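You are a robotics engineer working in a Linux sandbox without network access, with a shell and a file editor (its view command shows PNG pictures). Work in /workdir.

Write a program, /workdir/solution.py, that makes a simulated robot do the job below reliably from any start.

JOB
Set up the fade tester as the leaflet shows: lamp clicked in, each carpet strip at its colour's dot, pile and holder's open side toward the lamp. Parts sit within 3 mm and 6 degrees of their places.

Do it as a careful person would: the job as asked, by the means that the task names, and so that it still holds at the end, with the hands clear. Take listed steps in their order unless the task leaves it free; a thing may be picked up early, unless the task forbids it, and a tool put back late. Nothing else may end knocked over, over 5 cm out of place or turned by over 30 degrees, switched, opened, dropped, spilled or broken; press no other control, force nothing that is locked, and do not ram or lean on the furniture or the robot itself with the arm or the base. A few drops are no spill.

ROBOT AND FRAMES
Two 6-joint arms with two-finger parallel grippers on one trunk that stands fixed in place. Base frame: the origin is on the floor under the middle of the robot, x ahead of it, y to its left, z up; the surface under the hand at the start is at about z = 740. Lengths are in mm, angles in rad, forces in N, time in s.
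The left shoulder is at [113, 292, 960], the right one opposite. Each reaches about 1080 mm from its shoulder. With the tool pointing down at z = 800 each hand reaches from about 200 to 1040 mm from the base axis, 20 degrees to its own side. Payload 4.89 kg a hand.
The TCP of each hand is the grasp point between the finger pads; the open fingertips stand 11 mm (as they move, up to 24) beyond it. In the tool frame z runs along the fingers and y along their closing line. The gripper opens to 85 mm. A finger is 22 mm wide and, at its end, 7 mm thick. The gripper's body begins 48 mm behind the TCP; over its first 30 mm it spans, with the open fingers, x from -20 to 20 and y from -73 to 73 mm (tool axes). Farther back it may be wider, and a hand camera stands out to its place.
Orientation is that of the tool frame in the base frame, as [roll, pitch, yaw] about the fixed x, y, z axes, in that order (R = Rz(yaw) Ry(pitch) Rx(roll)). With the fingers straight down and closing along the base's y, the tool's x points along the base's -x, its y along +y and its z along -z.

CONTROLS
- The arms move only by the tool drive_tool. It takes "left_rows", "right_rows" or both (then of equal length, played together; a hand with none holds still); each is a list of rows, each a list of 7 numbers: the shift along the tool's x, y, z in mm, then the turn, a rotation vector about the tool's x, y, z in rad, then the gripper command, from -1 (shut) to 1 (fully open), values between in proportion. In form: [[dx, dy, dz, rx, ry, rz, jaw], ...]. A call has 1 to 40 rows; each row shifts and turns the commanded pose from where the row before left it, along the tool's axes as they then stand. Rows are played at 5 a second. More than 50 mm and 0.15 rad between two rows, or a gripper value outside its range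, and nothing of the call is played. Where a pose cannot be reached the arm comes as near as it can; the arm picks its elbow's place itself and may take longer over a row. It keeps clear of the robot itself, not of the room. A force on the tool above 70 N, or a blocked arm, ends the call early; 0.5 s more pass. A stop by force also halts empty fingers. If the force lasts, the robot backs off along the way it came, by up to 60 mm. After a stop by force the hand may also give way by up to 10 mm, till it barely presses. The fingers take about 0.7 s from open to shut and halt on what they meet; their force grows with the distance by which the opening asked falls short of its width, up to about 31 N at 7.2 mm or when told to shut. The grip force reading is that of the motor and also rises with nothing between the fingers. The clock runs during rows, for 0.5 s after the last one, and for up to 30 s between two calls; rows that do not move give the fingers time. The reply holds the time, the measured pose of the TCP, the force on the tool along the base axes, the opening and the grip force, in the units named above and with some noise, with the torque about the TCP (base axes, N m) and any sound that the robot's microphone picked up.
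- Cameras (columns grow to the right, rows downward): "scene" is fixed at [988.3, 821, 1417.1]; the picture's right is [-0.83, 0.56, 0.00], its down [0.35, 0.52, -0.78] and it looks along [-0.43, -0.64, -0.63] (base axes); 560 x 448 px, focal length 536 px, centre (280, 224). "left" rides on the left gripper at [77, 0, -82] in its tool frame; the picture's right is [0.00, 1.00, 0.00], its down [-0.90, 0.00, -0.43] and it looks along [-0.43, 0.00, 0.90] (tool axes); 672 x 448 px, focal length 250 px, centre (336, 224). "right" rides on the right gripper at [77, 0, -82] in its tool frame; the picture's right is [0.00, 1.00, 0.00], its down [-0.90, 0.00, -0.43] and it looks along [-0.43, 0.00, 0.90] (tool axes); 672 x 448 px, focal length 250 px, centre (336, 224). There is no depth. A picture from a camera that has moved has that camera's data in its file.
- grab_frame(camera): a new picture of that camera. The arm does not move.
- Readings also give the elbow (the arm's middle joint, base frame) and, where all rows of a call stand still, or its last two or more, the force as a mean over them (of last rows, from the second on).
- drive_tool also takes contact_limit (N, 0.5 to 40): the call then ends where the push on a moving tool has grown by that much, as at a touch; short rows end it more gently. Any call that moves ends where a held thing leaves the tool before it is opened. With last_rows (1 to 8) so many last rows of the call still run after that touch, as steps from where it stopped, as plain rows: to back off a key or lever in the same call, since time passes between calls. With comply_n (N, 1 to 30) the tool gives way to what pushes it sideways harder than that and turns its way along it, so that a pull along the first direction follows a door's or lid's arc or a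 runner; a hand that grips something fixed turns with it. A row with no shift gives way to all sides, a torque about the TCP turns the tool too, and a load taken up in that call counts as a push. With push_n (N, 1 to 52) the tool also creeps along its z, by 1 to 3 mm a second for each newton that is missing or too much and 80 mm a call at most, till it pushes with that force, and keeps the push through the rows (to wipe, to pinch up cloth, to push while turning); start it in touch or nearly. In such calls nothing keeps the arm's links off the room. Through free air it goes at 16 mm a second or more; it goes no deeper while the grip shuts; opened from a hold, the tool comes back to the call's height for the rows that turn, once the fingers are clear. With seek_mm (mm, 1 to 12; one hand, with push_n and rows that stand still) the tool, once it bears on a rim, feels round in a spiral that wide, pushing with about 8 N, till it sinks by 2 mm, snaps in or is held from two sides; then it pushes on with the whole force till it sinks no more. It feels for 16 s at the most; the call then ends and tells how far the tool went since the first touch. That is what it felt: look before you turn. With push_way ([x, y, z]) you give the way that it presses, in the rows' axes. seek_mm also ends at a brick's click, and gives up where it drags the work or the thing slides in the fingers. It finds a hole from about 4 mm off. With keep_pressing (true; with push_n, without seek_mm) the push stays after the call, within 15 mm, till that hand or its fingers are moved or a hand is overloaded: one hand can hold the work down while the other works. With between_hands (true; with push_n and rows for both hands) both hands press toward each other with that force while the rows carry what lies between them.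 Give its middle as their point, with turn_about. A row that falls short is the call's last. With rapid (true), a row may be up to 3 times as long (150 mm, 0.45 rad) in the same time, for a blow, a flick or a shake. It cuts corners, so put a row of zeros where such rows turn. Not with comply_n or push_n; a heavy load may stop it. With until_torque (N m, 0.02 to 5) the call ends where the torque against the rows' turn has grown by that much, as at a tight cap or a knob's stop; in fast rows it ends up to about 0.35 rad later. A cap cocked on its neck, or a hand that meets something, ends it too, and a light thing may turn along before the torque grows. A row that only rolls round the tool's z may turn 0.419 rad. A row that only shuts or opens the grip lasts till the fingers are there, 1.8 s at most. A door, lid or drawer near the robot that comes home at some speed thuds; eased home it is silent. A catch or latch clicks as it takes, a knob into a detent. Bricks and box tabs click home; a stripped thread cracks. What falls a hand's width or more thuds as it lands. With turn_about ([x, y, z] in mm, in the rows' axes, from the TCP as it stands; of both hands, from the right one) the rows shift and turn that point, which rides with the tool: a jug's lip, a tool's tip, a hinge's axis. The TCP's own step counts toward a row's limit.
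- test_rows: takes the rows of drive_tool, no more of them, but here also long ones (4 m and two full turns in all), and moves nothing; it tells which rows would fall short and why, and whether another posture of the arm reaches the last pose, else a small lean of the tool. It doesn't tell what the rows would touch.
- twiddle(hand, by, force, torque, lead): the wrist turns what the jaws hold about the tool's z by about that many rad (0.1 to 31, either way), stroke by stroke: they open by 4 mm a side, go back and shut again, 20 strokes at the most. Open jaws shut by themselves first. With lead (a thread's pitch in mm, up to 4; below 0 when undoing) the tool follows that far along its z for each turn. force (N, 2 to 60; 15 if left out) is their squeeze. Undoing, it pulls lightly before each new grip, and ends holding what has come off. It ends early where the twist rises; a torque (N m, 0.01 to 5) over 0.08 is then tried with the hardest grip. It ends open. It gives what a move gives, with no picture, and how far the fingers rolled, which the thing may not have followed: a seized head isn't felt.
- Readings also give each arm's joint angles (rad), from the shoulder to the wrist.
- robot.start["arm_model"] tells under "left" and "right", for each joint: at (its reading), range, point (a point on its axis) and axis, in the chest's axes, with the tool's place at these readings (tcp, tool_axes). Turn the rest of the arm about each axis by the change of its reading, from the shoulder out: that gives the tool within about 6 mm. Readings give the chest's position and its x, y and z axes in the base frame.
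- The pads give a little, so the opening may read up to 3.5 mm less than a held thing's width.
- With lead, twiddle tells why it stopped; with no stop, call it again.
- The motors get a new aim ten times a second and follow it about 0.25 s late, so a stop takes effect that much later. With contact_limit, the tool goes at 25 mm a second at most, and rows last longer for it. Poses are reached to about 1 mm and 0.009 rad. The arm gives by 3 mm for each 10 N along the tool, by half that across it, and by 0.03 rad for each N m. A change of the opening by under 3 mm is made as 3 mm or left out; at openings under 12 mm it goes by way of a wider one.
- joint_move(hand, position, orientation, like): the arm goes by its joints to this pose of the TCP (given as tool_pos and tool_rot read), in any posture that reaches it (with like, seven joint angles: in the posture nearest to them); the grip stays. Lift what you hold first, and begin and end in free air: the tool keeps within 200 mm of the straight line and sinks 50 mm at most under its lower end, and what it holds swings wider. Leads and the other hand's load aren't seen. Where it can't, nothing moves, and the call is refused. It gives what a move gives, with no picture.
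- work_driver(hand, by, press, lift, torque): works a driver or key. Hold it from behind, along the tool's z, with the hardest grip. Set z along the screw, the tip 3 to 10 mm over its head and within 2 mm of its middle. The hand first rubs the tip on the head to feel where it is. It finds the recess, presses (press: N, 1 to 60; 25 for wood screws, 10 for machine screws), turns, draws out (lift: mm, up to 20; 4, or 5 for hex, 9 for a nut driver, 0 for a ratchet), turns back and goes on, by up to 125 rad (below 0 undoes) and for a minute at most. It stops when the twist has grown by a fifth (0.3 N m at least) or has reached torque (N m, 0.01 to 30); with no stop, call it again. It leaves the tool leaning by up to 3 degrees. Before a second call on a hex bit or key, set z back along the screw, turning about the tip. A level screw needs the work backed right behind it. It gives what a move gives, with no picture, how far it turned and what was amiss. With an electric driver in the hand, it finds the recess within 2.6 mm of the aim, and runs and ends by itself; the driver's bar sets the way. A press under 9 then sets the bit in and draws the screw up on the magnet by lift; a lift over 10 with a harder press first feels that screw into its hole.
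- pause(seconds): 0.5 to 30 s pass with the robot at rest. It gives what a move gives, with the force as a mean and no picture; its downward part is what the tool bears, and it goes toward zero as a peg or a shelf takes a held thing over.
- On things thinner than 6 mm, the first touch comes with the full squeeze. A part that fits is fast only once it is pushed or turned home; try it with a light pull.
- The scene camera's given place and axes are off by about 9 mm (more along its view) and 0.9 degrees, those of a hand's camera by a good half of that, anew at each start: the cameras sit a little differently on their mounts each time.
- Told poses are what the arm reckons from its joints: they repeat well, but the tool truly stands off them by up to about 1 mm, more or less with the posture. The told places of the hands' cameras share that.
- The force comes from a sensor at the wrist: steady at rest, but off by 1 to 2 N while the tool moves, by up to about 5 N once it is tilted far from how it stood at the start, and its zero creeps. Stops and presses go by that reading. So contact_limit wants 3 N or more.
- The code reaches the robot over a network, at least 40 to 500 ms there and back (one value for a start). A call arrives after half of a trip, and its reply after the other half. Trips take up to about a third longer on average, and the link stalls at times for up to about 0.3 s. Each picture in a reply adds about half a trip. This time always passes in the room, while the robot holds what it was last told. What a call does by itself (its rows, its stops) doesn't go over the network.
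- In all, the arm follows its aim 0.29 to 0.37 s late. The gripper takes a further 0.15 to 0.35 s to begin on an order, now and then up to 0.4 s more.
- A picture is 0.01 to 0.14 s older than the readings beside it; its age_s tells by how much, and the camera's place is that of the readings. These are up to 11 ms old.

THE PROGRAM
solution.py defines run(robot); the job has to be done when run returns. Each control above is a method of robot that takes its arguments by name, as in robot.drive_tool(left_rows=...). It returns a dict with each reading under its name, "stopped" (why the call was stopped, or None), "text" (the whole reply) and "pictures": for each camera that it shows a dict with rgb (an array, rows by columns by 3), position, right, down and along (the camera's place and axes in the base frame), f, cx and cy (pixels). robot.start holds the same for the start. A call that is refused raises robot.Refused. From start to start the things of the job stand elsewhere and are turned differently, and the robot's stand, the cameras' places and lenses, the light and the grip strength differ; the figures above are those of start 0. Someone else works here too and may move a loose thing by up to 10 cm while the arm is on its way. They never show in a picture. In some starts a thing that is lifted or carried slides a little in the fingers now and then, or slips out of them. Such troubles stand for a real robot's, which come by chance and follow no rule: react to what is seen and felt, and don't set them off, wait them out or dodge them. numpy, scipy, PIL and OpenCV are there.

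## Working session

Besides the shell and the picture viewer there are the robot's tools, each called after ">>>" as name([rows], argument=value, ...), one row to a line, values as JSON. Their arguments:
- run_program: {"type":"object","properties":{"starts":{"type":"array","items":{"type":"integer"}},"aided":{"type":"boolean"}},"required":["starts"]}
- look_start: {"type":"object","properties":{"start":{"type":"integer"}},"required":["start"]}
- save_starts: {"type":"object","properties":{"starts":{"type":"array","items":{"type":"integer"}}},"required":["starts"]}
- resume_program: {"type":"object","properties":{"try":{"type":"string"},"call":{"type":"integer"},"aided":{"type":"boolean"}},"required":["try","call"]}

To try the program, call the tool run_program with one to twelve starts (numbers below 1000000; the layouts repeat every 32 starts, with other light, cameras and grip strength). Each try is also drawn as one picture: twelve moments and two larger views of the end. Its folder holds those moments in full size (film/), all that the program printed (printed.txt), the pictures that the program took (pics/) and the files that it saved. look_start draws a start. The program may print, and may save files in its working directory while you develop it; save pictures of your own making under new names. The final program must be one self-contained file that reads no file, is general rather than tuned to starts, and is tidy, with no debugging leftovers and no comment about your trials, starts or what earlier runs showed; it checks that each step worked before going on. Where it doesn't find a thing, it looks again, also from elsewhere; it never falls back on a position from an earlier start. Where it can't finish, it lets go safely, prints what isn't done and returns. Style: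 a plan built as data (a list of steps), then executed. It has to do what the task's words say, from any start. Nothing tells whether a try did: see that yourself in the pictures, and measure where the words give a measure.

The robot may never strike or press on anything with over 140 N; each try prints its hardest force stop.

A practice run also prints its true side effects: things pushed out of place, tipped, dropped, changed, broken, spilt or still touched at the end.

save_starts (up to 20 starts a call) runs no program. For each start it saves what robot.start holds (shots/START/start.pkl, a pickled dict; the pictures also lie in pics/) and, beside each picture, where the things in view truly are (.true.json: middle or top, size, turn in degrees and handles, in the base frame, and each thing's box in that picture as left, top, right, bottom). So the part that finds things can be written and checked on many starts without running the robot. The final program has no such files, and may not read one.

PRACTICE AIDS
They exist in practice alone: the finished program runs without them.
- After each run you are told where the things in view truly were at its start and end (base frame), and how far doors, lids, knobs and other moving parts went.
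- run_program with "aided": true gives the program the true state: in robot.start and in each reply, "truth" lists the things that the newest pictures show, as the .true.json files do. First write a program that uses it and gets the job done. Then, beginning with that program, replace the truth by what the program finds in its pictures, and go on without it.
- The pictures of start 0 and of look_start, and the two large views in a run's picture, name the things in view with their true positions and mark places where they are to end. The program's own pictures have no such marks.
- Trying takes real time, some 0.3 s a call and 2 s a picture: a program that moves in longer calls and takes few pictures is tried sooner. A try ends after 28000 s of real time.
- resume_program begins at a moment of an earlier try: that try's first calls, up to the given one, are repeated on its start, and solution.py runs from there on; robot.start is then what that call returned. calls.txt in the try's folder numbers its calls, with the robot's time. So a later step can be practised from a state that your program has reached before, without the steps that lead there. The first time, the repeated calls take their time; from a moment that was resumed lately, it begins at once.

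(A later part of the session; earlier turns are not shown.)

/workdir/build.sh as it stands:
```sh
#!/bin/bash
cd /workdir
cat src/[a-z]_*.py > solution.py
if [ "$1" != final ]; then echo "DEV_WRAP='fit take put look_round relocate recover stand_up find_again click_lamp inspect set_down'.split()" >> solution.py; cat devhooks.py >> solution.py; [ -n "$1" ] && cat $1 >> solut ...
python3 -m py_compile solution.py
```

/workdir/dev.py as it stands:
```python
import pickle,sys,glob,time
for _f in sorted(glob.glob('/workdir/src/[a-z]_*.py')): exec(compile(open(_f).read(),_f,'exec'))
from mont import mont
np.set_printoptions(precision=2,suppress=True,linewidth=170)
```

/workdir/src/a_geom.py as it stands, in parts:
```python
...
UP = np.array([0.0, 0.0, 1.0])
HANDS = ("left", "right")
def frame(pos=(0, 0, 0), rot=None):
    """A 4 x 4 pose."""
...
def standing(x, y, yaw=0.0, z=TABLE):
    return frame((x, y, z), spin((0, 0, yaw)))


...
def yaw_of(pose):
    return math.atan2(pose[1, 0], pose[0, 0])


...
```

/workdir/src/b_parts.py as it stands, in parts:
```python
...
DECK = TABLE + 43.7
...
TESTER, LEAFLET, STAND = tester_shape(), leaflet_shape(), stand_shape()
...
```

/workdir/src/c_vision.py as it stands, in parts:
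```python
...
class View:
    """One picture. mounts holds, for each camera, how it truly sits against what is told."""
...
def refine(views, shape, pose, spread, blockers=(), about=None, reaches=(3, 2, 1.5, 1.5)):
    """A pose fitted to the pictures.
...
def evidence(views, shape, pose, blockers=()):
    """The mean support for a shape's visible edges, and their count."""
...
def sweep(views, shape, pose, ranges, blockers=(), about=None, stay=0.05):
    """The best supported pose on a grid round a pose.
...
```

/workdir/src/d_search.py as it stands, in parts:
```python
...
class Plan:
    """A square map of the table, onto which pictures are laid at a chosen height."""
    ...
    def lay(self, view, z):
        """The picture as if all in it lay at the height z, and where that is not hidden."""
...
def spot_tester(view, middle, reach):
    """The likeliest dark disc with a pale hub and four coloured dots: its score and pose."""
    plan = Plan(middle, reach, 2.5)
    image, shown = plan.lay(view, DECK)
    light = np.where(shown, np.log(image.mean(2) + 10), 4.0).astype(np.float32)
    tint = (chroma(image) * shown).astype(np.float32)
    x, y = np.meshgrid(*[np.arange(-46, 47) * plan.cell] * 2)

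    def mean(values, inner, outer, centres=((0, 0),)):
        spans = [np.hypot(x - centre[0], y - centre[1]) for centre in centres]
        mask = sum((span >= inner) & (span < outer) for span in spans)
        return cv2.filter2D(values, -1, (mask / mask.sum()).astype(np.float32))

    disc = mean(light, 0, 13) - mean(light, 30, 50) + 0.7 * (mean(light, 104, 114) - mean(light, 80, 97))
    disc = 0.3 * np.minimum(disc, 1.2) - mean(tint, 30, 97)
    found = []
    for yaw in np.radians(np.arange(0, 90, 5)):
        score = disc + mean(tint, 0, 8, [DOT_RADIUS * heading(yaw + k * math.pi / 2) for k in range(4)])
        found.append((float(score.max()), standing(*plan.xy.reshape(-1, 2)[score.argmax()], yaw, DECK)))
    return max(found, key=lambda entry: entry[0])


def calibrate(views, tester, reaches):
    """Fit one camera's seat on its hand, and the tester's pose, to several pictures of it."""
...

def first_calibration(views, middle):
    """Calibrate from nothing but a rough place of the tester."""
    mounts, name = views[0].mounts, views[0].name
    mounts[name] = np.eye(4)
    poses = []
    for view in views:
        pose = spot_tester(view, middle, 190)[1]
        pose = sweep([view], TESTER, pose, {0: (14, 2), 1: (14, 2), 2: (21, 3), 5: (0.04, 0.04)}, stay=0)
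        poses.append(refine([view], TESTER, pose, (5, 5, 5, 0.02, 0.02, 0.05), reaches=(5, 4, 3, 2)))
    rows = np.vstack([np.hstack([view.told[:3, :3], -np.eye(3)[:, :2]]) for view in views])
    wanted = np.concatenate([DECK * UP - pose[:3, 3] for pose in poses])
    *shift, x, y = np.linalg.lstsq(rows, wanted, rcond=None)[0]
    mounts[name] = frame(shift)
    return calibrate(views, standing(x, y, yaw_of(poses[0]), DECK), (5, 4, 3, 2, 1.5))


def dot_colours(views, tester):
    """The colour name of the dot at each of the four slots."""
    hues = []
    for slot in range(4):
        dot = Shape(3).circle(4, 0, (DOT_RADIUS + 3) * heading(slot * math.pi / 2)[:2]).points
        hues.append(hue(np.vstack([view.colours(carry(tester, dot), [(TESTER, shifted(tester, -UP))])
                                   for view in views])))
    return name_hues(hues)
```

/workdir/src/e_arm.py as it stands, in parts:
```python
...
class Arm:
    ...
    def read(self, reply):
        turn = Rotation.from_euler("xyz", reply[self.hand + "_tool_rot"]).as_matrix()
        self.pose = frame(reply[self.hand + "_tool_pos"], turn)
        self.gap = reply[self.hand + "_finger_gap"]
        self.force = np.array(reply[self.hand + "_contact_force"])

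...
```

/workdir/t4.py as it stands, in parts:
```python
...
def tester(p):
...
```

```bash
cd /workdir && cat src/h_job.py devhooks.py t9.py
```

```text
# ---------------------------------------------------------------- the job

STANDING_SPREAD = (3, 3, 0.7, 0, 0, 0.1)
PROBES = [(0, 0)] + [(radius * math.cos(angle), radius * math.sin(angle))
                     for radius, count in ((1.2, 6), (2.4, 10))
                     for angle in np.arange(count) * (math.pi + 2 * math.pi / count)]
SURVEY = {"right": [(-40, -170), (-230, -140), (-220, 50), (110, -90)],
          "left": [(130, 40), (130, 210), (0, 240), (-150, 200)]}


class Job:
    def __init__(self, robot):
        self.robot = robot
        self.arms = {hand: Arm(robot, hand, self.take_reply) for hand in HANDS}
        self.mounts = {name: np.eye(4) for name in robot.start["pictures"]}
        self.tester = self.leaflet = self.stand = None
        self.parts, self.rack, self.dots = [], [], []
        self.working = None
        self.heard = ""

    # ------------------------------------------------------------ senses

    def take_reply(self, reply):
        for arm in self.arms.values():
            arm.read(reply)
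        self.heard += "".join(line for line in reply["text"].splitlines() if "sound" in line or "heard" in line)

    def look(self, arm):
        picture = self.robot.grab_frame(camera=arm.hand)["pictures"][arm.hand]
        return View(arm.hand, picture, self.mounts, arm.pose, arm.gap)

    def blockers(self, *without):
        """The things that may stand in a camera's way."""
        found = [(part.kind.shape, part.pose) for part in self.parts if part not in without]
        return found + [(LEAFLET, self.leaflet)] * (self.leaflet is not None)

    # ------------------------------------------------------------ getting about

    def obstacles(self, arm, *without):
        solids = [(self.tester, 0, 0, 104, -60, 0), (self.tester, 0, 0, 80, 0, 12)]
        solids += [(pose, 29, 32, 0, -8, 16) for pose in self.rack]
        if self.stand is not None:
            solids += [(self.stand, 30, 30, 0, 0, 5), (self.stand, 0, 0, 11, 0, 21)]
        if self.leaflet is not None:
            solids.append((self.leaflet @ frame((0, 153, 0)), 204, 156, 0, -12, 3))
        for part in self.parts:
            kind = part.kind
            if part in without:
                continue
            if kind is LID:
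                solids += [(part.pose, 0, 0, 26, 0, 19), (part.pose, 0, 0, 10, 0, 32)]
            elif kind.round:
                solids.append((part.pose, 0, 0, kind.half[0], 0, kind.height))
            else:
                solids.append((part.pose, *kind.half, 0, 0, kind.height))
        other = self.other(arm)
        pose = self.rest(other)
        balls = hand_balls(85)
        balls = balls[balls[:, 3] > 12]
        links = [(*point, 60) for point in other.posture(pose)[1]]
        return Obstacles(solids, np.vstack([np.column_stack([carry(pose, balls[:, :3]), balls[:, 3]]), links]))

    def other(self, arm):
        return next(each for each in self.arms.values() if each is not arm)

    def rest(self, arm):
        """Where an arm waits: drawn in, and high enough to be clear of all on the table."""
        side = math.copysign(1, arm.base[1])
        y = side * min(430.0, max(350.0, side * self.tester[1, 3] + 330))
        y = max(y, -370.0)
        return pointing_down((arm.base[0] + 320, y, 1070), math.pi)

    def use(self, arm):
        """Clear the other arm out of the way."""
        if self.working is not arm:
            self.park(self.other(arm))
            self.working = arm

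    def park(self, arm):
        goal = self.rest(arm)
        if np.allclose(arm.aim, goal, atol=3):
            return
        if self.parts:
            self.travel(arm, goal)
        else:
            arm.move(shifted(arm.aim, max(0.0, goal[2, 3] - arm.aim[2, 3]) * UP), goal)

    def travel(self, arm, goal):
        balls = hand_balls(arm.gap if arm.held else max(arm.gap, 42.7 * (arm.jaw + 1)))
        if arm.held:
            balls = np.vstack([balls, part_balls(arm.held.kind, arm.grip)])
        way = route(arm, self.obstacles(arm, arm.held), balls, goal, self.tester[:3, 3])
        if way is None:
            raise Trouble(f"no free way for the {arm.hand} arm")
        arm.move(*[pose for before, pose in zip([arm.aim] + way, way) if not np.allclose(before, pose)] or [goal])

    # ------------------------------------------------------------ looking round

    def look_round(self):
        """Find the tester, calibrate both hand cameras on it, and find every part."""
        start = [View(name, picture, self.mounts) for name, picture in self.robot.start["pictures"].items()]
        self.tester = max((spot_tester(view, (650, 0), 520) for view in start), key=lambda found: found[0])[1]
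        views = []
        for hand in ("left", "right"):
            arm = self.arms[hand]
            self.use(arm)
            middle = self.tester[:3, 3] * (1, 1, 0)
            back = math.atan2(*(arm.base - middle)[1::-1])
            arm.move(pointing_down(middle + 1050 * UP, back + 1.3))
            near = []
            for turn, lean in ((1.3, 0), (0, 0.3), (-1.3, 0)):
                arm.move(pointing_down(middle + 60 * lean * heading(back) + 910 * UP, back + turn, lean))
                near.append(self.look(arm))
            arm.move(pointing_down(middle + 1050 * UP, math.pi))
            far = []
            for x, y in SURVEY[hand]:
                arm.move(pointing_down(middle + (x, y, 1050), math.pi, 0.25 * (x > 100)))
                far.append(self.look(arm))
            tester = calibrate(near + far, first_calibration(near, middle), (3, 2, 1.5, 1.5))
            if evidence(near, TESTER, tester)[0] < 0.35:
                raise Trouble("the tester is not where it seemed to be")
            self.tester, self.dots = tester, dot_colours(near, tester)
            views += near + far
        self.find_all(views)

    def sight_tester(self, view, *without):
        """Take the tester's pose afresh from a picture; what sits on it goes along."""
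        blockers = self.blockers(*without)
        pose = sweep([view], TESTER, self.tester, {0: (5, 1), 1: (5, 1), 2: (1, 1)}, blockers)
        pose = refine([view], TESTER, pose, (2, 2, 0.7, 0, 0, 0.004), blockers)
        if evidence([view], TESTER, pose, blockers)[0] < 0.25:
            raise Trouble("the tester is not in its place")
        for part in self.parts:
            if part.seated:
                part.pose = pose @ inverse(self.tester) @ part.pose
        self.tester = pose

    def sight_standing(self, view, part):
        """Fit a standing part near where it was last seen. True if it is there."""
        kind, blockers = part.kind, self.blockers(part)
        ranges = {0: (5, 0.7), 1: (5, 0.7)} if kind.round else {0: (5, 1), 1: (5, 1), 5: (0.16, 0.04)}
        pose = sweep([view], kind.shape, part.pose, ranges, blockers)
        pose = refine([view], kind.shape, pose, STANDING_SPREAD, blockers)
        if evidence([view], kind.shape, pose, blockers)[0] < 0.2:
            return False
        part.pose = pose
        return True

    def sight_held(self, arm, view):
        """Measure how the held part sits in the fingers."""
        part, about = arm.held, arm.pose @ frame((0, 0, fingertip(arm.gap) - 9))
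        pose = refine([view], part.kind.shape, arm.pose @ arm.grip, (0.7, 0.5, 0.5, 0.004, 0.006, 0.01), about=about)
        part.pose, arm.grip = pose, inverse(arm.pose) @ pose

    # ------------------------------------------------------------ choosing

    def seat(self, kind, slot):
        """A part's pose on the tester, in the tester's frame."""
        if slot is None:
            return frame(kind.seat * UP)
        yaw = slot * math.pi / 2
        return standing(*(SLOT_RADIUS * heading(yaw))[:2], yaw, kind.seat)

    def choose(self, part, pose, slots):
        """The cheapest way to take a part from a pose to one of the slots, or None."""
        kind, best = part.kind, (math.inf,)
        seats = [(slot, seat) for slot in slots for seat in alike(kind, self.seat(kind, slot))]
        sources = alike(kind, pose)
        for arm in self.arms.values():
            obstacles = self.obstacles(arm, part)
            for grasp in grasps(kind):
                cost = grasp.cost + (arm is not self.working)
                if cost >= min(best[0], 12):
                    break
                taking, source = best_stance(arm, obstacles, grasp, sources, (0, 20, 45))
                if cost + taking >= best[0]:
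                    continue
                putting, seat = best_stance(arm, obstacles, grasp, [self.tester @ seat for _, seat in seats],
                                            (0, 20, kind.gates[0] - kind.seat + 28))
                if cost + taking + putting < best[0]:
                    best = (cost + taking + putting, arm, grasp, sources[source], *seats[seat])
        return best if len(best) > 1 else None

    # ------------------------------------------------------------ taking and putting

    def take(self, arm, part, grasp):
        """Grip a standing part and lift it clear."""
        self.use(arm)
        arm.open_to(grasp.opening)
        self.travel(arm, shifted(part.pose @ grasp.tool, 45 * UP))
        if not self.sight_standing(self.look(arm), part):
            raise Trouble(f"the {part.name} is not where it was")
        goal = part.pose @ grasp.tool
        arm.settle(shifted(goal, (part.kind.hold + 14) * UP), (0, 0, 10))
        if arm.feel(-(part.kind.hold + 14) * UP, 5, step=5):
            raise Trouble(f"the fingers met something at the {part.name}")
        arm.fingers(0)
        if not -5 < arm.gap - grasp.width < 2:
            raise Trouble(f"the fingers missed the {part.name}")
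        grip = inverse(arm.pose) @ part.pose
        grip[1, 3] = inverse(grasp.tool)[1, 3]
        arm.held, arm.grip = part, grip
        arm.move(shifted(arm.aim, 40 * UP), step=12)

    def aim_for(self, view, part, slot, seat):
        """The pose in which the part has to go down, from what it goes into or onto."""
        target = self.tester @ seat
        below = {STRIP: HOLDER, HOOD: STRIP, LID: CLEAR}.get(part.kind)
        support = next((each for each in self.parts if each.kind is below and each.seated and each.slot == slot), None)
        if support is None:
            return target
        blockers = self.blockers(support) + [(TESTER, shifted(self.tester, -UP))]
        support.pose = refine([view], below.shape, support.pose, (1, 1, 0.3, 0.005, 0.005, 0.02), blockers)
        top = carry(support.pose, below.height * UP)
        turn = 0.0 if part.kind.round else wrap(2 * (yaw_of(support.pose) - yaw_of(target))) / 2
        return standing(top[0], top[1], yaw_of(target) + turn, target[2, 3])

    def put(self, arm, slot, seat):
        """Bring the held part to its seat, through each of its gates."""
        part, kind = arm.held, arm.held.kind

        def raised(target, height):
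            return shifted(target, (height - kind.seat) * UP) @ inverse(arm.grip)

        def height():
            return (arm.pose @ arm.grip)[2, 3] - self.tester[2, 3]

        self.travel(arm, raised(self.tester @ seat, kind.gates[0] + 28))
        for gate, then in zip(kind.gates, [gate + 12 for gate in kind.gates[1:]] + [kind.seat - 4]):
            view = self.look(arm)
            self.sight_held(arm, view)
            self.sight_tester(view)
            target = self.aim_for(view, part, slot, seat)
            for x, y in PROBES:
                arm.settle(raised(shifted(target, (x, y, 0)), gate + 4), arm.grip[:3, 3])
                touched = arm.feel((max(then, gate - 5) - height()) * UP, 4, step=1.5)
                if not touched:
                    touched = arm.feel((then - height()) * UP, 6, step=3 if gate - then > 25 else 1.5)
                if not touched or height() < gate - 4:
                    break
                arm.move(shifted(arm.aim, 4 * UP))
            else:
                raise Trouble(f"the {part.name} does not go in")
        if kind is LAMP:
            arm.feel(-12 * UP, 25, step=0.7)
        part.pose, part.slot, part.seated = arm.pose @ arm.grip, slot, True
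        arm.held = None
        arm.fingers(arm.gap + 12)
        arm.move(shifted(arm.aim, 45 * UP), step=15)
        view = self.look(arm)
        self.sight_tester(view)
        part.pose = refine([view], kind.shape, part.pose, (1, 1, 2, 0.005, 0.005, 0.02),
                           self.blockers(part) + [(TESTER, shifted(self.tester, -UP))])

    def fit(self, kind, colour=None):
        """Put one part of a kind in its place."""
        loose = [part for part in self.parts if part.kind is kind and not part.seated and part.colour == colour]
        taken = [part.slot for part in self.parts if part.kind is kind and part.seated]
        slots = [None] if kind.round else [slot for slot in range(4) if slot not in taken
                                           and colour in (None, self.dots[slot])]
        ways = [(way, part) for part in loose for way in [self.choose(part, part.pose, slots)] if way]
        if not ways:
            raise Trouble(f"no way to take the {kind.name}")
        (_, arm, grasp, part_pose, slot, seat), part = min(ways, key=lambda entry: entry[0][0])
        part.pose = part_pose
        self.take(arm, part, grasp)
        self.put(arm, slot, seat)


PLAN = ([(kind, None) for kind in (LAMP, AMBER, CLEAR, LID)] + [(HOLDER, None)] * 4
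        + [(STRIP, colour) for colour in HUES] + [(HOOD, None)] * 4)


def run(robot):
    job = Job(robot)
    job.look_round()
    for step in PLAN:
        job.fit(*step)
    for arm in job.arms.values():
        job.park(arm)


# ================================================================ dev hooks
import pickle as _pk, time as _tm, traceback as _tb, functools as _ft
_LOG=open('log.txt','w');_REC=[];_JOB=[None];_CUR={'t':0}
np.set_printoptions(precision=2,suppress=True,linewidth=200)
def _log(*a): print('%6.1f'%_CUR['t'],*a,file=_LOG,flush=True)
def _six(p): return np.r_[p[:3,3],np.degrees(spin_of(p[:3,:3]))]
def _state(j):
    return dict(mounts={k:v.copy() for k,v in j.mounts.items()},tester=j.tester,leaflet=j.leaflet,stand=j.stand,dots=j.dots,rack=j.rack,
        parts=[(p.kind.name,p.pose.copy(),p.colour,p.slot,p.seated) for p in j.parts],
        held={h:(j.parts.index(a.held),a.grip.copy()) for h,a in j.arms.items() if a.held})
_look=Job.look
def _look2(self,arm):
    import sys
    v=_look(self,arm);v.index=len(_REC)
    _REC.append(dict(hand=arm.hand,tool=arm.pose.copy(),gap=arm.gap,by=sys._getframe(1).f_code.co_name,state=_state(self),t=_CUR['t']));_log('look',v.index,arm.hand,_REC[-1]['by'])
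    return v
Job.look=_look2
_tr=Job.take_reply
def _tr2(self,reply):
    _tr(self,reply);_CUR['t']=reply['time'];_CUR['n']=_CUR.get('n',0)+1
    if reply['stopped'] and 'as was asked' not in reply['stopped']:_log('   STOPPED',reply['stopped'])
    for l in reply['text'].splitlines():
        if not l.startswith(('time','left','right','chest','stopped')):_log('   TEXT',l)
Job.take_reply=_tr2
_feel=Arm.feel
def _feel2(self,way,limit,*a,**k):
    r=_feel(self,way,limit,*a,**k);j=_JOB[0]
    h=(inverse(j.tester)@self.pose@self.grip)[:3,3] if self.held else self.pose[:3,3]
    _log('   feel',np.round(way,1),limit,'touch' if r else 'free',h,'F',self.force,'gap',self.gap);return r
Arm.feel=_feel2
_ref=refine
def refine(views,shape,pose,spread,blockers=(),about=None,**k):
    import sys
    r=_ref(views,shape,pose,spread,blockers,about,**k);by=sys._getframe(1).f_code.co_name
    if len(views)==1 and hasattr(views[0],'index') and by in Job.__dict__:
        a=pose if about is None else about;e=evidence(views,shape,r,blockers)
        _log('   fit',by,'d',_six(inverse(a)@r@inverse(pose)@a),'at',r[:3,3],'ev %.2f %d'%e)
        _REC[views[0].index].setdefault('fits',[]).append((by,views[0].edges(shape,r,blockers)[2]))
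    return r
def _wrap(name):
    f=getattr(Job,name)
    @_ft.wraps(f)
    def g(self,*a,**k):
        d=lambda x:x.name if isinstance(x,(Kind,Part)) else x.hand if isinstance(x,Arm) else 'grasp(w%.0f c%.1f)'%(x.width,x.cost) if isinstance(x,Grasp) else x[:3,3] if isinstance(x,np.ndarray) and x.shape==(4,4) else '..' if isinstance(x,list) else x
        _log(name,*map(d,a))
        try:return f(self,*a,**k)
        except Trouble as e:_log('TROUBLE in',name,e);raise
    setattr(Job,name,g)
for _n in DEV_WRAP:
    if hasattr(Job,_n):_wrap(_n)
_init=Job.__init__
def _init2(self,robot):_JOB[0]=self;_init(self,robot)
Job.__init__=_init2
def _truth_all(self,views):
    K={'strip holder':HOLDER,'black hood':HOOD,'amber filter sleeve':AMBER,'clear filter sleeve':CLEAR,'lamp lid':LID,'lamp tube':LAMP}
    for t in self.robot.start['truth']:
        k=K.get(t['name'],STRIP);p=Part(k,standing(*t['centre'][:2],math.radians(t['yaw']+90),TABLE+k.foot),t['name'].split()[0] if k is STRIP else None);self.parts.append(p)
        if k is STRIP:self.rack.append(p.pose.copy())
        if k is LAMP:self.stand=standing(*t['centre'][:2],math.radians(t['yaw']))
if not hasattr(Job,'find_all'):Job.find_all=_truth_all
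_run=run
def run(robot):
    t0=_tm.process_time()
    try:_run(robot)
    except Exception:_tb.print_exc(file=_LOG);print('EXC',_tb.format_exc()[-300:])
    j=_JOB[0];_log('END cpu',_tm.process_time()-t0,'pics',len(_REC),'calls',_CUR.get('n'))
    _pk.dump(dict(rec=_REC,end=_state(j),start={k:v for k,v in robot.start.items() if k!='pictures'}),open('rec.pkl','wb'))
from dev import *
C=pickle.load(open('p_c.pkl','rb'))
for s,T in ((0,(632,73,0)),(1,(739,-28,0)),(2,(598,-200,45))):
    P=pickle.load(open(f'runs/006_start{s}/pics.pkl','rb'))
    for h in HANDS:
        M={h:np.eye(4)};vs=[View(c,r['pictures'][c],M,frame(*r['pose']),r['gap']) for c,r in P if c==h]
        t0=time.time();near=[vs[i] for i in(6,7,8)];t=first_calibration(near,np.array(T[:2])+15);m1=M[h].copy();t=calibrate(near+vs[:4],t,(3,2,1.5,1.5))
        print(s,h,m1[:3,3],M[h][:3,3],spin_of(M[h][:3,:3])*100,t[:2,3],np.array([C[s,h][k] for k in 'cx cy cz rx ry rz x y'.split()]),evidence(near,TESTER,t),dot_colours(near,t),round(vs[0].floor,1),round(time.time()-t0,1))
```

```bash
cd /workdir && cat > t10.py <<'E'
from dev import *
C=pickle.load(open('p_c.pkl','rb'))
for s,T in ((0,(632,73,0)),(1,(739,-28,0)),(2,(598,-200,45))):
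    P=pickle.load(open(f'runs/006_start{s}/pics.pkl','rb'))
    for h in HANDS:
        M={h:np.eye(4)};vs=[View(c,r['pictures'][c],M,frame(*r['pose']),r['gap']) for c,r in P if c==h]
        for i in range(12):
            view=vs[i]
            sc,pose=spot_tester(view,np.array(T[:2])+15,190)
            p0=pose
            pose = sweep([view], TESTER, pose, {0: (14, 2), 1: (14, 2), 2: (21, 3), 5: (0.04, 0.04)}, stay=0)
            pose=refine([view], TESTER, pose, (5, 5, 5, 0.02, 0.02, 0.05), reaches=(5, 4, 3, 2))
            print(s,h,i,view.tool[:3,3],round(sc,2),p0[:2,3],pose[:3,3],round(math.degrees(yaw_of(pose))),'%.2f %d'%evidence([view],TESTER,pose))
E
python3 t10.py; cat mont.py
```

```text
0 left 0 [ 631.6   73.2 1049.8] 0.55 [632.  78.] [628.42  79.89 797.  ] 0 0.52 903
0 left 1 [542.2  74.  960.2] 0.56 [637.  78.] [627.26  79.43 798.3 ] 0 0.51 865
0 left 2 [632.1 182.3 960.1] 0.52 [632.  73.] [627.74  79.47 796.4 ] 0 0.52 859
0 left 3 [632.7  -7.4 960.4] 0.54 [632.   80.5] [627.28  79.19 797.73] 0 0.54 881
0 left 4 [691.   73.4 959.9] 0.5 [629.5  75.5] [627.6   78.97 796.85] 0 0.54 830
0 left 5 [632.9  74.  880.1] 0.38 [627.  73.] [626.83  78.88 797.31] 0 0.56 849
0 left 6 [632.   72.4 880.3] 0.42 [629.5  70.5] [629.13  69.34 796.99] 0 0.55 846
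0 left 7 [631.5  72.9 880.2] 0.33 [642.   75.5] [635.82  82.68 797.43] 0 0.59 852
0 left 8 [601.9  72.8 900.3] 0.28 [732. 273.] [717.58 270.67 760.56] 48 0.06 666
0 left 9 [652.1  72.9 899.3] 0.44 [629.5  70.5] [623.29  79.95 793.49] 0 0.55 726
0 left 10 [632.7  73.2 899.7] 0.42 [629.5  73. ] [628.25  83.21 796.38] 0 0.54 814
0 left 11 [631.9  72.2 899.8] 0.43 [632.   70.5] [625.68  74.87 796.48] 0 0.56 849
0 right 0 [ 631.5   72.8 1046.5] 0.6 [634.5  78. ] [637.16  78.03 772.54] 0 0.52 893
0 right 1 [542.2  73.2 960.5] 0.6 [632.  78.] [637.11  78.42 773.2 ] 0 0.51 874
0 right 2 [632.2 182.9 959.7] 0.57 [634.5  80.5] [637.44  77.85 773.09] 0 0.55 882
0 right 3 [631.7  -6.7 960.2] 0.57 [634.5  73. ] [636.59  78.08 773.07] 0 0.54 876
0 right 4 [692.2  72.6 959.9] 0.58 [634.5  78. ] [636.76  77.96 773.09] 0 0.55 875
0 right 5 [632.3  73.8 880.4] 0.54 [632.  78.] [637.27  78.12 773.17] 0 0.56 878
0 right 6 [631.   72.5 880.2] 0.48 [629.5  75.5] [627.76  79.03 773.29] 0 0.59 865
0 right 7 [632.2  72.7 880. ] 0.42 [634.5  73. ] [637.67  68.96 773.33] 0 0.56 873
0 right 8 [602.3  73.5 899.9] 0.37 [634.5  78. ] [633.41  76.87 771.57] 90 0.55 769
0 right 9 [651.8  72.3 899.8] 0.51 [634.5  78. ] [640.01  78.68 775.89] 0 0.53 824
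0 right 10 [632.3  73.5 900.5] 0.58 [632.   75.5] [638.15  74.38 772.9 ] 0 0.56 840
0 right 11 [632.2  72.5 899.7] 0.55 [632.   80.5] [636.    81.49 774.8 ] 0 0.53 853
1 left 0 [ 738.8  -28.1 1050. ] 0.56 [741.5 -28. ] [740.03 -26.92 784.24] 0 0.52 920
1 left 1 [649.3 -27.7 960.2] 0.65 [741.5 -25.5] [741.06 -25.58 783.55] 0 0.52 872
1 left 2 [738.9  80.8 960.5] 0.59 [741.5 -28. ] [742.06 -26.35 785.26] 0 0.53 879
1 left 3 [ 738.1 -108.1  960.5] 0.61 [741.5 -25.5] [740.33 -26.47 784.84] 0 0.52 899
1 left 4 [799.3 -27.6 960.3] 0.52 [741.5 -28. ] [740.86 -26.95 785.8 ] 0 0.54 858
1 left 5 [738.4 -27.4 880.4] 0.46 [741.5 -28. ] [741.97 -26.11 785.27] 0 0.55 875
1 left 6 [739.4 -28.6 880.2] 0.53 [734. -28.] [735.52 -27.48 785.38] 0 0.55 861
1 left 7 [739.2 -28.8 880.7] 0.43 [744. -33.] [744.5  -32.02 785.32] 0 0.60 860
1 left 8 [709.  -27.1 899.9] 0.27 [841.5 152. ] [835.43 149.64 761.28] 39 0.07 579
1 left 9 [758.9 -28.2 900. ] 0.51 [741.5 -30.5] [741.08 -26.31 785.94] 0 0.55 775
1 left 10 [739.  -27.9 899.9] 0.53 [741.5 -28. ] [741.57 -26.08 783.21] 0 0.54 842
1 left 11 [739.2 -27.5 899.8] 0.54 [744. -28.] [741.76 -27.19 787.12] 1 0.56 826
1 right 0 [ 739.1  -27.9 1048. ] 0.6 [736.5 -30.5] [735.75 -31.78 786.79] 0 0.52 903
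1 right 1 [649.5 -29.  960.2] 0.62 [739.  -30.5] [736.02 -31.28 787.27] 0 0.52 875
1 right 2 [738.8  82.6 959.9] 0.54 [736.5 -33. ] [736.14 -31.59 788.12] 0 0.56 880
1 right 3 [ 738.8 -107.7  960.3] 0.57 [736.5 -30.5] [735.73 -31.35 787.14] 0 0.55 873
1 right 4 [798.8 -28.4 959.4] 0.55 [736.5 -30.5] [736.01 -31.74 787.81] 0 0.56 842
1 right 5 [739.2 -27.9 881.1] 0.56 [739.  -30.5] [736.25 -30.93 787.62] 0 0.57 863
1 right 6 [739.3 -28.2 879.7] 0.51 [736.5 -33. ] [736.69 -33.33 787.76] 0 0.60 857
1 right 7 [739.3 -28.  879.9] 0.42 [736.5 -33. ] [738.54 -30.29 787.96] 0 0.57 856
1 right 8 [709.4 -28.3 899.9] 0.37 [736.5 -33. ] [737.41 -30.35 787.52] 0 0.56 694
1 right 9 [758.5 -27.8 899.9] 0.52 [739. -33.] [735.17 -31.95 787.16] 0 0.55 757
1 right 10 [739.1 -27.8 899.6] 0.61 [739.  -30.5] [735.73 -29.96 786.72] 0 0.57 843
1 right 11 [739.1 -27.8 900.3] 0.48 [739.  -30.5] [737.03 -32.47 788.05] 0 0.55 828
2 left 0 [ 596.7 -199.9 1050.9] 0.64 [ 595.5 -197.5] [ 595.41 -198.35  784.57] 45 0.51 888
2 left 1 [ 507.7 -200.3  960.1] 0.54 [ 595.5 -197.5] [ 595.91 -197.01  784.44] 45 0.51 845
2 left 2 [598.3 -90.5 960.1] 0.57 [ 595.5 -197.5] [ 596.13 -197.21  785.72] 45 0.53 826
2 left 3 [ 598.2 -279.5  960.4] 0.62 [ 595.5 -197.5] [ 594.89 -197.51  784.41] 45 0.56 878
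2 left 4 [ 657.7 -200.2  960.3] 0.56 [ 595.5 -200. ] [ 595.54 -197.91  784.91] 45 0.55 847
2 left 5 [ 597.8 -199.8  880.2] 0.6 [ 595.5 -197.5] [ 595.75 -196.84  784.7 ] 45 0.56 866
2 left 6 [ 597.8 -200.   880.4] 0.57 [ 605.5 -200. ] [ 603.5  -199.38  784.99] 45 0.58 856
2 left 7 [ 597.9 -200.1  880.1] 0.46 [ 595.5 -190. ] [ 596.95 -188.73  784.76] 45 0.56 874
2 left 8 [ 567.9 -200.5  899.7] 0.44 [ 595.5 -197.5] [ 596.29 -196.48  786.04] 46 0.51 673
2 left 9 [ 617.5 -199.9  900.3] 0.57 [ 595.5 -197.5] [ 595.77 -197.41  783.53] 45 0.56 764
2 left 10 [ 598.2 -200.2  900.5] 0.63 [ 595.5 -197.5] [ 595.79 -196.37  785.96] 45 0.57 833
2 left 11 [ 598.3 -199.8  899.7] 0.54 [ 595.5 -197.5] [ 595.84 -196.88  783.5 ] 45 0.55 833
2 right 0 [ 597.5 -199.6 1049.9] 0.63 [ 595.5 -195. ] [ 597.28 -196.09  779.84] 45 0.49 907
2 right 1 [ 508.5 -200.3  960.4] 0.51 [ 595.5 -197.5] [ 597.29 -196.97  779.36] 45 0.51 873
2 right 2 [597.9 -89.6 959.4] 0.66 [ 595.5 -195. ] [ 597.4  -196.27  779.6 ] 45 0.55 880
2 right 3 [ 597.7 -280.1  960.7] 0.56 [ 595.5 -197.5] [ 597.59 -196.57  780.69] 45 0.53 878
2 right 4 [ 657.9 -199.6  959.6] 0.53 [ 598.  -197.5] [ 597.39 -196.32  780.27] 45 0.54 851
2 right 5 [ 598.  -200.5  880.5] 0.59 [ 595.5 -197.5] [ 597.86 -196.8   780.04] 45 0.56 870
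2 right 6 [ 597.7 -200.2  879.4] 0.37 [ 598.  -197.5] [ 599.67 -196.51  780.1 ] 45 0.55 863
2 right 7 [ 597.8 -200.4  879.5] 0.6 [ 595.5 -195. ] [ 596.97 -195.12  779.96] 45 0.56 865
2 right 8 [ 568.7 -199.5  899.8] 0.45 [ 595.5 -197.5] [ 596.64 -197.49  780.53] 45 0.52 726
2 right 9 [ 617.8 -200.4  900.4] 0.49 [ 595.5 -197.5] [ 598.88 -196.12  780.03] 45 0.54 793
2 right 10 [ 597.8 -200.1  899.8] 0.58 [ 598.  -197.5] [ 598.23 -197.87  780.95] 45 0.55 819
2 right 11 [ 598.1 -200.4  899.8] 0.63 [ 595.5 -197.5] [ 597.03 -195.58  779.59] 45 0.55 837
import sys,cv2,numpy as np
def mont(files,cols,out,scale=1.0):
    ims=[cv2.imread(f) if isinstance(f,str) else f for f in files]
    ims=[cv2.resize(i,None,fx=scale,fy=scale,interpolation=cv2.INTER_AREA if scale<1 else cv2.INTER_CUBIC) for i in ims]
    h=max(i.shape[0] for i in ims);w=max(i.shape[1] for i in ims)
    rows=(len(ims)+cols-1)//cols
    M=np.zeros((rows*h,cols*w,3),np.uint8)
    for k,i in enumerate(ims):
        M[k//cols*h:k//cols*h+i.shape[0],k%cols*w:k%cols*w+i.shape[1]]=i
    cv2.imwrite(out,M)
if __name__=='__main__':
    mont(sys.argv[4:],int(sys.argv[2]),sys.argv[1],float(sys.argv[3]))
```

View /workdir/start0/pics/000_scene.png

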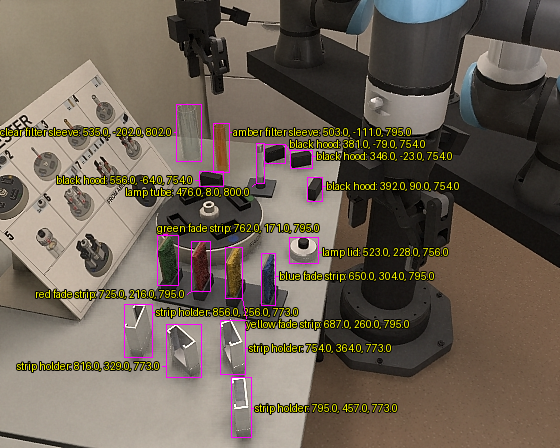

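```bash
cd /workdir && python3 - <<'E'
import re
p='src/d_search.py';s=open(p).read()
s=s.replace('''    plan = Plan(middle, reach, 2.5)
    image, shown = plan.lay(view, DECK)''','''    plan = Plan(middle, reach + 120, 2.5)
    image, shown = plan.lay(view, DECK)''')
s=s.replace('''    found = []
    for yaw in np.radians(np.arange(0, 90, 5)):''','''    disc[np.abs(plan.xy - middle[:2]).max(2) > reach] = -9
    found = []
    for yaw in np.radians(np.arange(0, 90, 5)):''')
old=s[s.index('def first_calibration'):s.index('def dot_colours')]
new='''def first_calibration(views, middle):
    """Calibrate from nothing but a rough place of the tester. Gives its pose, or None."""
    mounts, name = views[0].mounts, views[0].name
    mounts[name] = np.eye(4)
    seen = []
    for view in views:
        pose = spot_tester(view, middle, 45)[1]
        pose = sweep([view], TESTER, pose, {0: (14, 2), 1: (14, 2), 2: (21, 3), 5: (0.04, 0.04)}, stay=0)
        pose = refine([view], TESTER, pose, (5, 5, 5, 0.02, 0.02, 0.05), reaches=(5, 4, 3, 2))
        if evidence([view], TESTER, pose)[0] > 0.3:
            seen.append((view, pose))
    if len(seen) < 2:
        return None
    rows = np.vstack([np.hstack([view.told[:3, :3], -np.eye(3)[:, :2]]) for view, _ in seen])
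    wanted = np.concatenate([DECK * UP - pose[:3, 3] for _, pose in seen])
    *shift, x, y = np.linalg.lstsq(rows, wanted, rcond=None)[0]
    mounts[name] = frame(shift)
    return calibrate(views, standing(x, y, yaw_of(seen[0][1]), DECK), (5, 4, 3, 2, 1.5))


'''
s=s.replace(old,new)
open(p,'w').write(s)
p='src/h_job.py';s=open(p).read()
s=s.replace("spot_tester(view, (650, 0), 520)","spot_tester(view, np.array([650, 0]), 400)")
open(p,'w').write(s)
E
python3 t9.py && ./build.sh
```

```text
0 left [ 0.82  1.52 15.5 ] [ 0.75  1.92 15.36] [ 0.51 -0.9  -0.12] [633.66  75.39] [  0.72   2.21  14.96   0.54  -0.89  -0.09 633.66  75.41] (0.5633661825791084, 2500) ['red', 'blue', 'green', 'yellow'] 1.8 1.1
0 right [ -2.6   -2.   -12.18] [ -2.72  -1.57 -12.28] [-0.05 -0.13  0.34] [631.87  73.04] [ -2.55  -1.71 -12.26  -0.11  -0.2    0.37 631.87  73.02] (0.5767223863204345, 2349) ['red', 'blue', 'green', 'yellow'] 1.5 1.0
1 left [-6.23 -3.85  1.19] [-5.68 -3.44  0.92] [-1.11  0.32  1.15] [739.61 -30.6 ] [ -5.8   -3.71   1.12  -1.19   0.37   1.11 739.58 -30.6 ] (0.5645553959664005, 2476) ['red', 'blue', 'green', 'yellow'] 2.5 1.0
1 right [-1.68 -2.55  4.15] [-1.73 -1.99  4.04] [-0.68  0.16  0.36] [737.87 -31.95] [ -1.64  -2.11   4.17  -0.69   0.11   0.52 737.86 -31.98] (0.5833988514865441, 2484) ['red', 'blue', 'green', 'yellow'] 2.1 0.9
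2 left [3.99 2.51 2.71] [3.91 3.19 2.64] [-0.    0.51  0.98] [ 601.23 -193.47] [   3.9     3.21    2.24   -0.06    0.51    0.98  601.26 -193.46] (0.5569998114642855, 2367) ['blue', 'green', 'yellow', 'red'] 1.7 0.9
2 right [ 1.81  1.88 -2.85] [ 2.2   2.19 -3.03] [-0.22 -0.53 -0.47] [ 598.47 -195.51] [   2.07    2.05   -2.9    -0.27   -0.46   -0.53  598.44 -195.46] (0.5410775965363956, 2356) ['blue', 'green', 'yellow', 'red'] 1.6 0.9
```

>>> run_program(starts=[0], aided=true)

```text
start 0: the program ran to its end; ended at 321 s after 173 calls; force stops 0; side effects: none; picture: runs/007_start0/film.png
truly, at the start (base frame, mm): strip holder middle [795.0, 457.0, 773.0], turned 64.0 degrees; red fade strip middle [725.0, 216.0, 795.0], turned -140.0 degrees; black hood middle [381.0, -79.0, 754.0], turned -4.0 degrees; strip holder middle [754.0, 364.0, 773.0], turned 80.0 degrees; blue fade strip middle [650.0, 304.0, 795.0], turned -140.0 degrees; black hood middle [346.0, -23.0, 754.0], turned 163.0 degrees; strip holder middle [816.0, 329.0, 773.0], turned 101.0 degrees; green fade strip middle [762.0, 171.0, 795.0], turned -140.0 degrees; black hood middle [556.0, -64.0, 754.0], turned -55.0 degrees; strip holder middle [856.0, 256.0, 773.0], turned 48.0 degrees; yellow fade strip middle [687.0, 260.0, 795.0], turned -140.0 degrees; black hood middle [392.0, 90.0, 754.0], turned -146.0 degrees; amber filter sleeve middle [503.0, -111.0, 795.0], turned -146.0 degrees; clear filter sleeve middle [535.0, -202.0, 802.0], turned 27.0 degrees; lamp lid middle [523.0, 228.0, 756.0], turned -12.0 degrees; lamp tube middle [476.0, 8.0, 800.0], turned -134.0 degrees
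truly, at the end (base frame, mm): strip holder middle [795.0, 457.0, 773.0], turned 64.0 degrees; red fade strip middle [725.0, 216.0, 795.0], turned -140.0 degrees; black hood middle [381.0, -79.0, 754.0], turned -4.0 degrees; strip holder middle [697.0, 74.0, 816.0], turned -90.0 degrees; blue fade strip middle [650.0, 304.0, 795.0], turned -140.0 degrees; black hood middle [346.0, -23.0, 754.0], turned 163.0 degrees; strip holder middle [569.0, 75.0, 816.0], turned 90.0 degrees; green fade strip middle [762.0, 171.0, 795.0], turned -140.0 degrees; black hood middle [556.0, -64.0, 754.0], turned -55.0 degrees; strip holder middle [633.0, 138.0, 816.0], turned 0.0 degrees; yellow fade strip middle [687.0, 260.0, 795.0], turned -140.0 degrees; black hood middle [392.0, 90.0, 754.0], turned -146.0 degrees; amber filter sleeve middle [633.0, 74.0, 848.0], turned -90.0 degrees; clear filter sleeve middle [633.0, 75.0, 845.0], turned 68.0 degrees; lamp lid middle [633.0, 74.0, 914.0], turned -49.0 degrees; lamp tube middle [633.0, 74.0, 846.0], turned -135.0 degrees
EXC return f(self,*a,**k)
               ~^^^^^^^^^^^^^
  File "solution.py", line 1143, in put
    self.sight_tester(view)
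    ~~~~~~~~~~~~~~~~~^^^^^^
  File "solution.py", line 1024, in sight_tester
    raise Trouble("the tester is not in its place")
<run_path>.Trouble: the tester is not in its place
```

```bash
cd /workdir && cut -c1-200 runs/007_start0/log.txt | head -230
```

```text
   0.0 look_round
  11.5 look 0 left look_round
  15.6 look 1 left look_round
  19.8 look 2 left look_round
  27.3 look 3 left look_round
  29.8 look 4 left look_round
  32.2 look 5 left look_round
  34.5 look 6 left look_round
  45.7 look 7 right look_round
  49.8 look 8 right look_round
  54.0 look 9 right look_round
  58.8 look 10 right look_round
  61.6 look 11 right look_round
  64.3 look 12 right look_round
  68.4 look 13 right look_round
  68.4 fit lamp tube None
  68.4 take right lamp tube grasp(w15 c0.0)
  73.2 look 14 right take
  73.2    fit sight_standing d [ 0.08 -0.09  0.1  -0.   -0.   -0.  ] at [474.89   6.85 748.1 ] ev 0.41 183
  76.4    feel [ -0.  -0. -24.] 5 free [475.1   6.6 856.8] F [-0.3 -0.1  0.2] gap 35.2
  80.6 put right None [ 0.  0. 10.]
  83.0 look 15 right put
  83.0    fit sight_held d [-0.4  -0.31 -0.14 -0.03 -0.15 -0.  ] at [632.38  72.86 834.94] ev 0.43 145
  83.0    fit sight_tester d [ 0.3   0.19 -0.17  0.    0.   -0.01] at [632.32  73.22 783.53] ev 0.55 796
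  87.6    feel [-0.  -0.  -8.8] 4 free [ 0.21 -0.25 17.61] F [-0.2 -0.4 -0.2] gap 14.8
  89.5    feel [ -0.   -0.  -11.6] 6 touch [ 0.11 -0.35 11.61] F [-0.7 -0.5  0.1] gap 14.8
  93.8    TEXT heard: snap
  93.8    feel [ -0.  -0. -12.] 25 free [ 0.41  0.76 10.21] F [-2.9 -1.2 21.3] gap 14.8
  98.0 look 16 right put
  98.0    fit sight_tester d [-0.36 -0.14  0.07  0.    0.   -0.01] at [631.97  73.08 783.6 ] ev 0.54 785
  98.0    fit put d [ 0.31  0.59  1.12 -0.13  0.02  0.  ] at [632.31  73.18 794.92] ev 0.44 178
  98.0 fit amber sleeve None
  98.0 take right amber sleeve grasp(w27 c0.0)
 101.5 look 17 right take
 101.5    fit sight_standing d [ 0.07  0.37  0.    0.    0.   -0.  ] at [ 502.93 -112.24  740.  ] ev 0.45 172
 104.8    feel [ -0.  -0. -30.] 5 free [ 503.2 -112.2  849.1] F [-0.1 -0.1  0.1] gap 47.2
 109.1 put right None [0. 0. 9.]
 112.7 look 18 right put
 112.7    fit sight_held d [-0.13  0.17  0.01 -0.06 -0.13  0.  ] at [632.84  73.8  924.59] ev 0.29 140
 112.7    fit sight_tester d [ 0.    0.06 -0.3   0.    0.    0.05] at [631.97  73.14 783.29] ev 0.46 886
 116.5    feel [-0.  -0.  -9.2] 4 free [  0.37   0.43 107.8 ] F [-0.5  0.3 -0.5] gap 27.2
 122.2    feel [ -0.   -0.  -73.5] 6 free [ 0.27  0.23 35.8 ] F [-0.3  0.  -0.1] gap 27.2
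 122.2 look 19 right put
 122.2    fit sight_held d [ 0.32 -0.2   0.12  0.01 -0.04  0.  ] at [632.1   73.07 818.97] ev 0.37 132
 122.2    fit sight_tester d [-0.09  0.02  0.19  0.    0.   -0.03] at [631.88  73.17 783.49] ev 0.53 776
 125.5    feel [ -0.   -0.  -10.2] 4 touch [ 0.22  0.01 23.18] F [-0.7 -0.2  0.7] gap 27.2
 133.1    feel [-0.  -0.  -8.5] 4 free [ 1.54  0.35 18.39] F [ 0.1  0.7 -0.7] gap 27.2
 135.6    feel [ -0.   -0.  -13.4] 6 touch [1.72 0.41 9.39] F [-0.3  0.   1. ] gap 27.2
 139.4 look 20 right put
 139.4    fit sight_tester d [ 0.07 -0.32  0.12  0.    0.    0.01] at [631.95  72.84 783.6 ] ev 0.52 829
 139.4    fit put d [-0.49 -1.02 -0.31  0.1  -0.06 -0.  ] at [633.73  74.38 792.68] ev 0.41 156
 139.4 fit clear sleeve None
 139.4 take right clear sleeve grasp(w44 c0.0)
 143.1 look 21 right take
 143.1    fit sight_standing d [-0.07  0.22  0.48 -0.    0.   -0.  ] at [ 533.05 -203.08  740.48] ev 0.52 238
 147.4    feel [ -0.  -0. -30.] 5 free [ 533.2 -203.5  863.2] F [0.1 0.  0.8] gap 64.0
 151.7 put right None [0. 0. 0.]
 155.7 look 22 right put
 155.7    fit sight_held d [ 0.91 -0.31  0.28 -0.14  0.21 -0.  ] at [631.94  72.43 930.09] ev 0.29 207
 155.7    fit sight_tester d [-0.07  0.1  -0.2  -0.    0.   -0.04] at [631.89  72.94 783.4 ] ev 0.43 868
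 160.3    feel [-0. -0. -9.] 4 free [  0.18   0.26 114.39] F [-0.2  0.1 -1.2] gap 44.5
 167.4    feel [ -0.   -0.  -93.4] 6 free [ 0.11 -0.21 20.89] F [ 0.1 -0.3 -0.8] gap 44.5
 167.4 look 23 right put
 167.4    fit sight_held d [-0.   -0.12 -0.35 -0.21  0.17  0.  ] at [631.57  72.7  804.65] ev 0.31 207
 167.4    fit sight_tester d [-0.03  0.25  0.13 -0.    0.    0.05] at [631.86  73.19 783.53] ev 0.44 823
 170.9    feel [-0.  -0.  -9.7] 4 free [-0.22 -0.87  3.52] F [ 0.1 -0.1 -1.1] gap 44.5
 172.9    feel [-0.  -0.  -7.5] 6 touch [-0.42 -0.67 -0.08] F [-0.3 -0.5  0.3] gap 44.5
 176.7 look 24 right put
 176.7    fit sight_tester d [-0.08  0.06 -0.18  0.    0.   -0.  ] at [631.78  73.25 783.35] ev 0.43 863
 176.7    fit put d [-0.28  0.27  1.96  0.1   0.34 -0.  ] at [631.75  72.59 785.24] ev 0.40 230
 176.7 fit lamp lid None
 176.7 take right lamp lid grasp(w20 c0.0)
 180.4 look 25 right take
 180.4    fit sight_standing d [-0.24  0.3   0.22 -0.    0.   -0.  ] at [522.2  226.3  740.22] ev 0.47 265
 186.8    feel [ -0.   -0.  -15.5] 5 free [522.3 226.1 786.1] F [ 0.3 -0.1  0. ] gap 39.5
 191.1 put right None [  0.   0. 115.]
 194.9 look 26 right put
 194.9    fit sight_held d [-0.16 -0.76  0.06  0.03  0.06 -0.01] at [631.46  72.36 936.06] ev 0.40 180
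 194.9    fit sight_tester d [ 0.29 -0.16 -0.08  0.    0.   -0.01] at [632.06  73.08 783.27] ev 0.51 734
 194.9    fit aim_for d [-0.11 -0.28 -0.01  0.08  0.1  -0.  ] at [631.92  72.7  785.15] ev 0.39 183
 198.4    feel [-0.  -0.  -8.9] 4 free [ -0.38  -0.43 120.08] F [-0.1  0.1 -0.5] gap 20.0
 200.7    feel [-0.  -0.  -9.1] 6 touch [ -0.31  -0.6  114.99] F [0.1 0.  0. ] gap 20.0
 204.5 look 27 right put
 204.5    fit sight_tester d [-0.38  0.12  0.08  0.    0.   -0.01] at [631.68  73.2  783.35] ev 0.50 725
 204.5    fit put d [-0.03 -0.04  0.12 -0.01 -0.06  0.  ] at [631.38  72.65 898.45] ev 0.50 265
 204.5 fit holder None
 204.5 take left holder grasp(w46 c0.0)
 215.1 look 28 left take
 215.1    fit sight_standing d [ 0.32 -0.12 -0.07  0.   -0.    0.47] at [856.52 257.04 739.93] ev 0.40 208
 221.9    feel [ -0.  -0. -23.] 5 free [856.2 256.8 810. ] F [0.5 0.8 0.7] gap 66.5
 226.1 put left 1 [ 0.   64.05  0.  ]
 230.1 look 29 left put
 230.1    fit sight_held d [ 0.44 -0.02  0.21 -0.08  0.11 -0.19] at [632.   138.27 822.92] ev 0.48 128
 230.1    fit sight_tester d [-0.2   0.26  0.35  0.   -0.    0.01] at [633.48  75.46 783.7 ] ev 0.42 400
 234.9    feel [-0. -0. -9.] 4 free [ 0.03 63.71  6.72] F [ 0.4 -0.1 -1.4] gap 46.5
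 237.7    feel [ -0.   -0.  -10.7] 6 touch [ 0.43 63.81 -1.18] F [-0.2  0.4  0.5] gap 46.5
 241.3 look 30 left put
 241.3    fit sight_tester d [-0.03  0.26  0.06  0.   -0.   -0.03] at [633.44  75.73 783.76] ev 0.40 506
 241.3    fit put d [-0.29 -0.07 -0.27  0.02 -0.08 -0.08] at [633.96 139.24 782.31] ev 0.44 173
 241.3 fit holder None
 241.3 take left holder grasp(w46 c0.0)
 246.7 look 31 left take
 246.7    fit sight_standing d [ 0.11  0.15 -0.1   0.   -0.    0.22] at [816.72 330.   739.9 ] ev 0.40 208
 250.0    feel [ -0.  -0. -23.] 5 free [816.9 329.9 809.5] F [ 0.4 -0.1  1. ] gap 65.5
 254.3 put left 2 [-64.05   0.     0.  ]
 260.1 look 32 left put
 260.1    fit sight_held d [ 0.    0.94 -0.44 -0.1   0.21  0.37] at [569.48  76.48 823.73] ev 0.47 136
 260.1    fit sight_tester d [ 0.12 -0.46 -0.05 -0.    0.    0.03] at [633.56  75.26 783.71] ev 0.42 347
 267.2    feel [-0.  -0.  -9.4] 4 touch [-64.    -0.32   9.62] F [ 1.  -0.1 -1.2] gap 46.5
 271.3    feel [-0.  -0.  -8.8] 4 touch [-63.1   -0.46  11.02] F [ 0.4 -0.6 -0.6] gap 46.5
 276.8    feel [-0.  -0.  -8.3] 4 touch [-64.7   -0.17   9.62] F [ 0.8  1.2 -1.2] gap 46.5
 281.2    feel [-0. -0. -9.] 4 free [-64.25   0.74   7.23] F [ 1.  -0.9 -0.8] gap 46.5
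 283.6    feel [ -0.   -0.  -11.2] 6 touch [-64.45   0.64  -0.37] F [ 0.8 -0.5  1.3] gap 46.5
 287.5 look 33 left put
 287.5    fit sight_tester d [ 0.01 -0.06 -0.02  0.    0.   -0.05] at [633.57  75.2  783.69] ev 0.41 474
 287.5    fit put d [-0.75  0.12 -0.83  0.09 -0.1   0.44] at [569.68  75.75 782.49] ev 0.46 173
 287.5 fit holder None
 287.5 take left holder grasp(w46 c0.0)
 292.2 look 34 left take
 292.2    fit sight_standing d [-0.4  -0.37 -0.03 -0.    0.    0.16] at [754.64 365.28 739.97] ev 0.42 208
 295.4    feel [ -0.  -0. -23.] 5 free [754.6 364.8 809.9] F [0.8 0.1 0.5] gap 65.5
 299.5 put left 0 [64.05  0.    0.  ]
 307.9 look 35 left put
 307.9    fit sight_held d [ 0.38 -0.81  0.36  0.01  0.12  0.  ] at [698.84  75.86 823.31] ev 0.52 141
 307.9    fit sight_tester d [-1.22  0.02 -0.2   0.   -0.    0.09] at [632.36  75.22 783.49] ev 0.48 298
 313.8    feel [-0.  -0.  -9.1] 4 free [67.42 -0.16  6.72] F [-0.1  0.  -0.4] gap 46.5
 316.1    feel [ -0.   -0.  -10.7] 6 free [67.63 -0.26 -0.78] F [0.  0.  3.6] gap 46.5
 320.5 look 36 left put
 320.5    fit sight_tester d [ 0.46  0.22  0.57  0.   -0.    0.03] at [631.76  75.44 784.07] ev 0.24 423
 320.5 TROUBLE in put the tester is not in its place
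 320.5 TROUBLE in fit the tester is not in its place
Traceback (most recent call last):
  File "solution.py", line 1239, in run
    try:_run(robot)
        ~~~~^^^^^^^
  File "solution.py", line 1170, in run
    job.fit(*step)
    ~~~~~~~^^^^^^^
  File "solution.py", line 1221, in g
    try:return f(self,*a,**k)
               ~^^^^^^^^^^^^^
  File "solution.py", line 1159, in fit
    self.put(arm, slot, seat)
    ~~~~~~~~^^^^^^^^^^^^^^^^^
  File "solution.py", line 1221, in g
    try:return f(self,*a,**k)
               ~^^^^^^^^^^^^^
  File "solution.py", line 1143, in put
    self.sight_tester(view)
    ~~~~~~~~~~~~~~~~~^^^^^^
  File "solution.py", line 1024, in sight_tester
    raise Trouble("the tester is not in its place")
<run_path>.Trouble: the tester is not in its place
 320.5 END cpu 6.407248707000001 pics 37 calls 136
```

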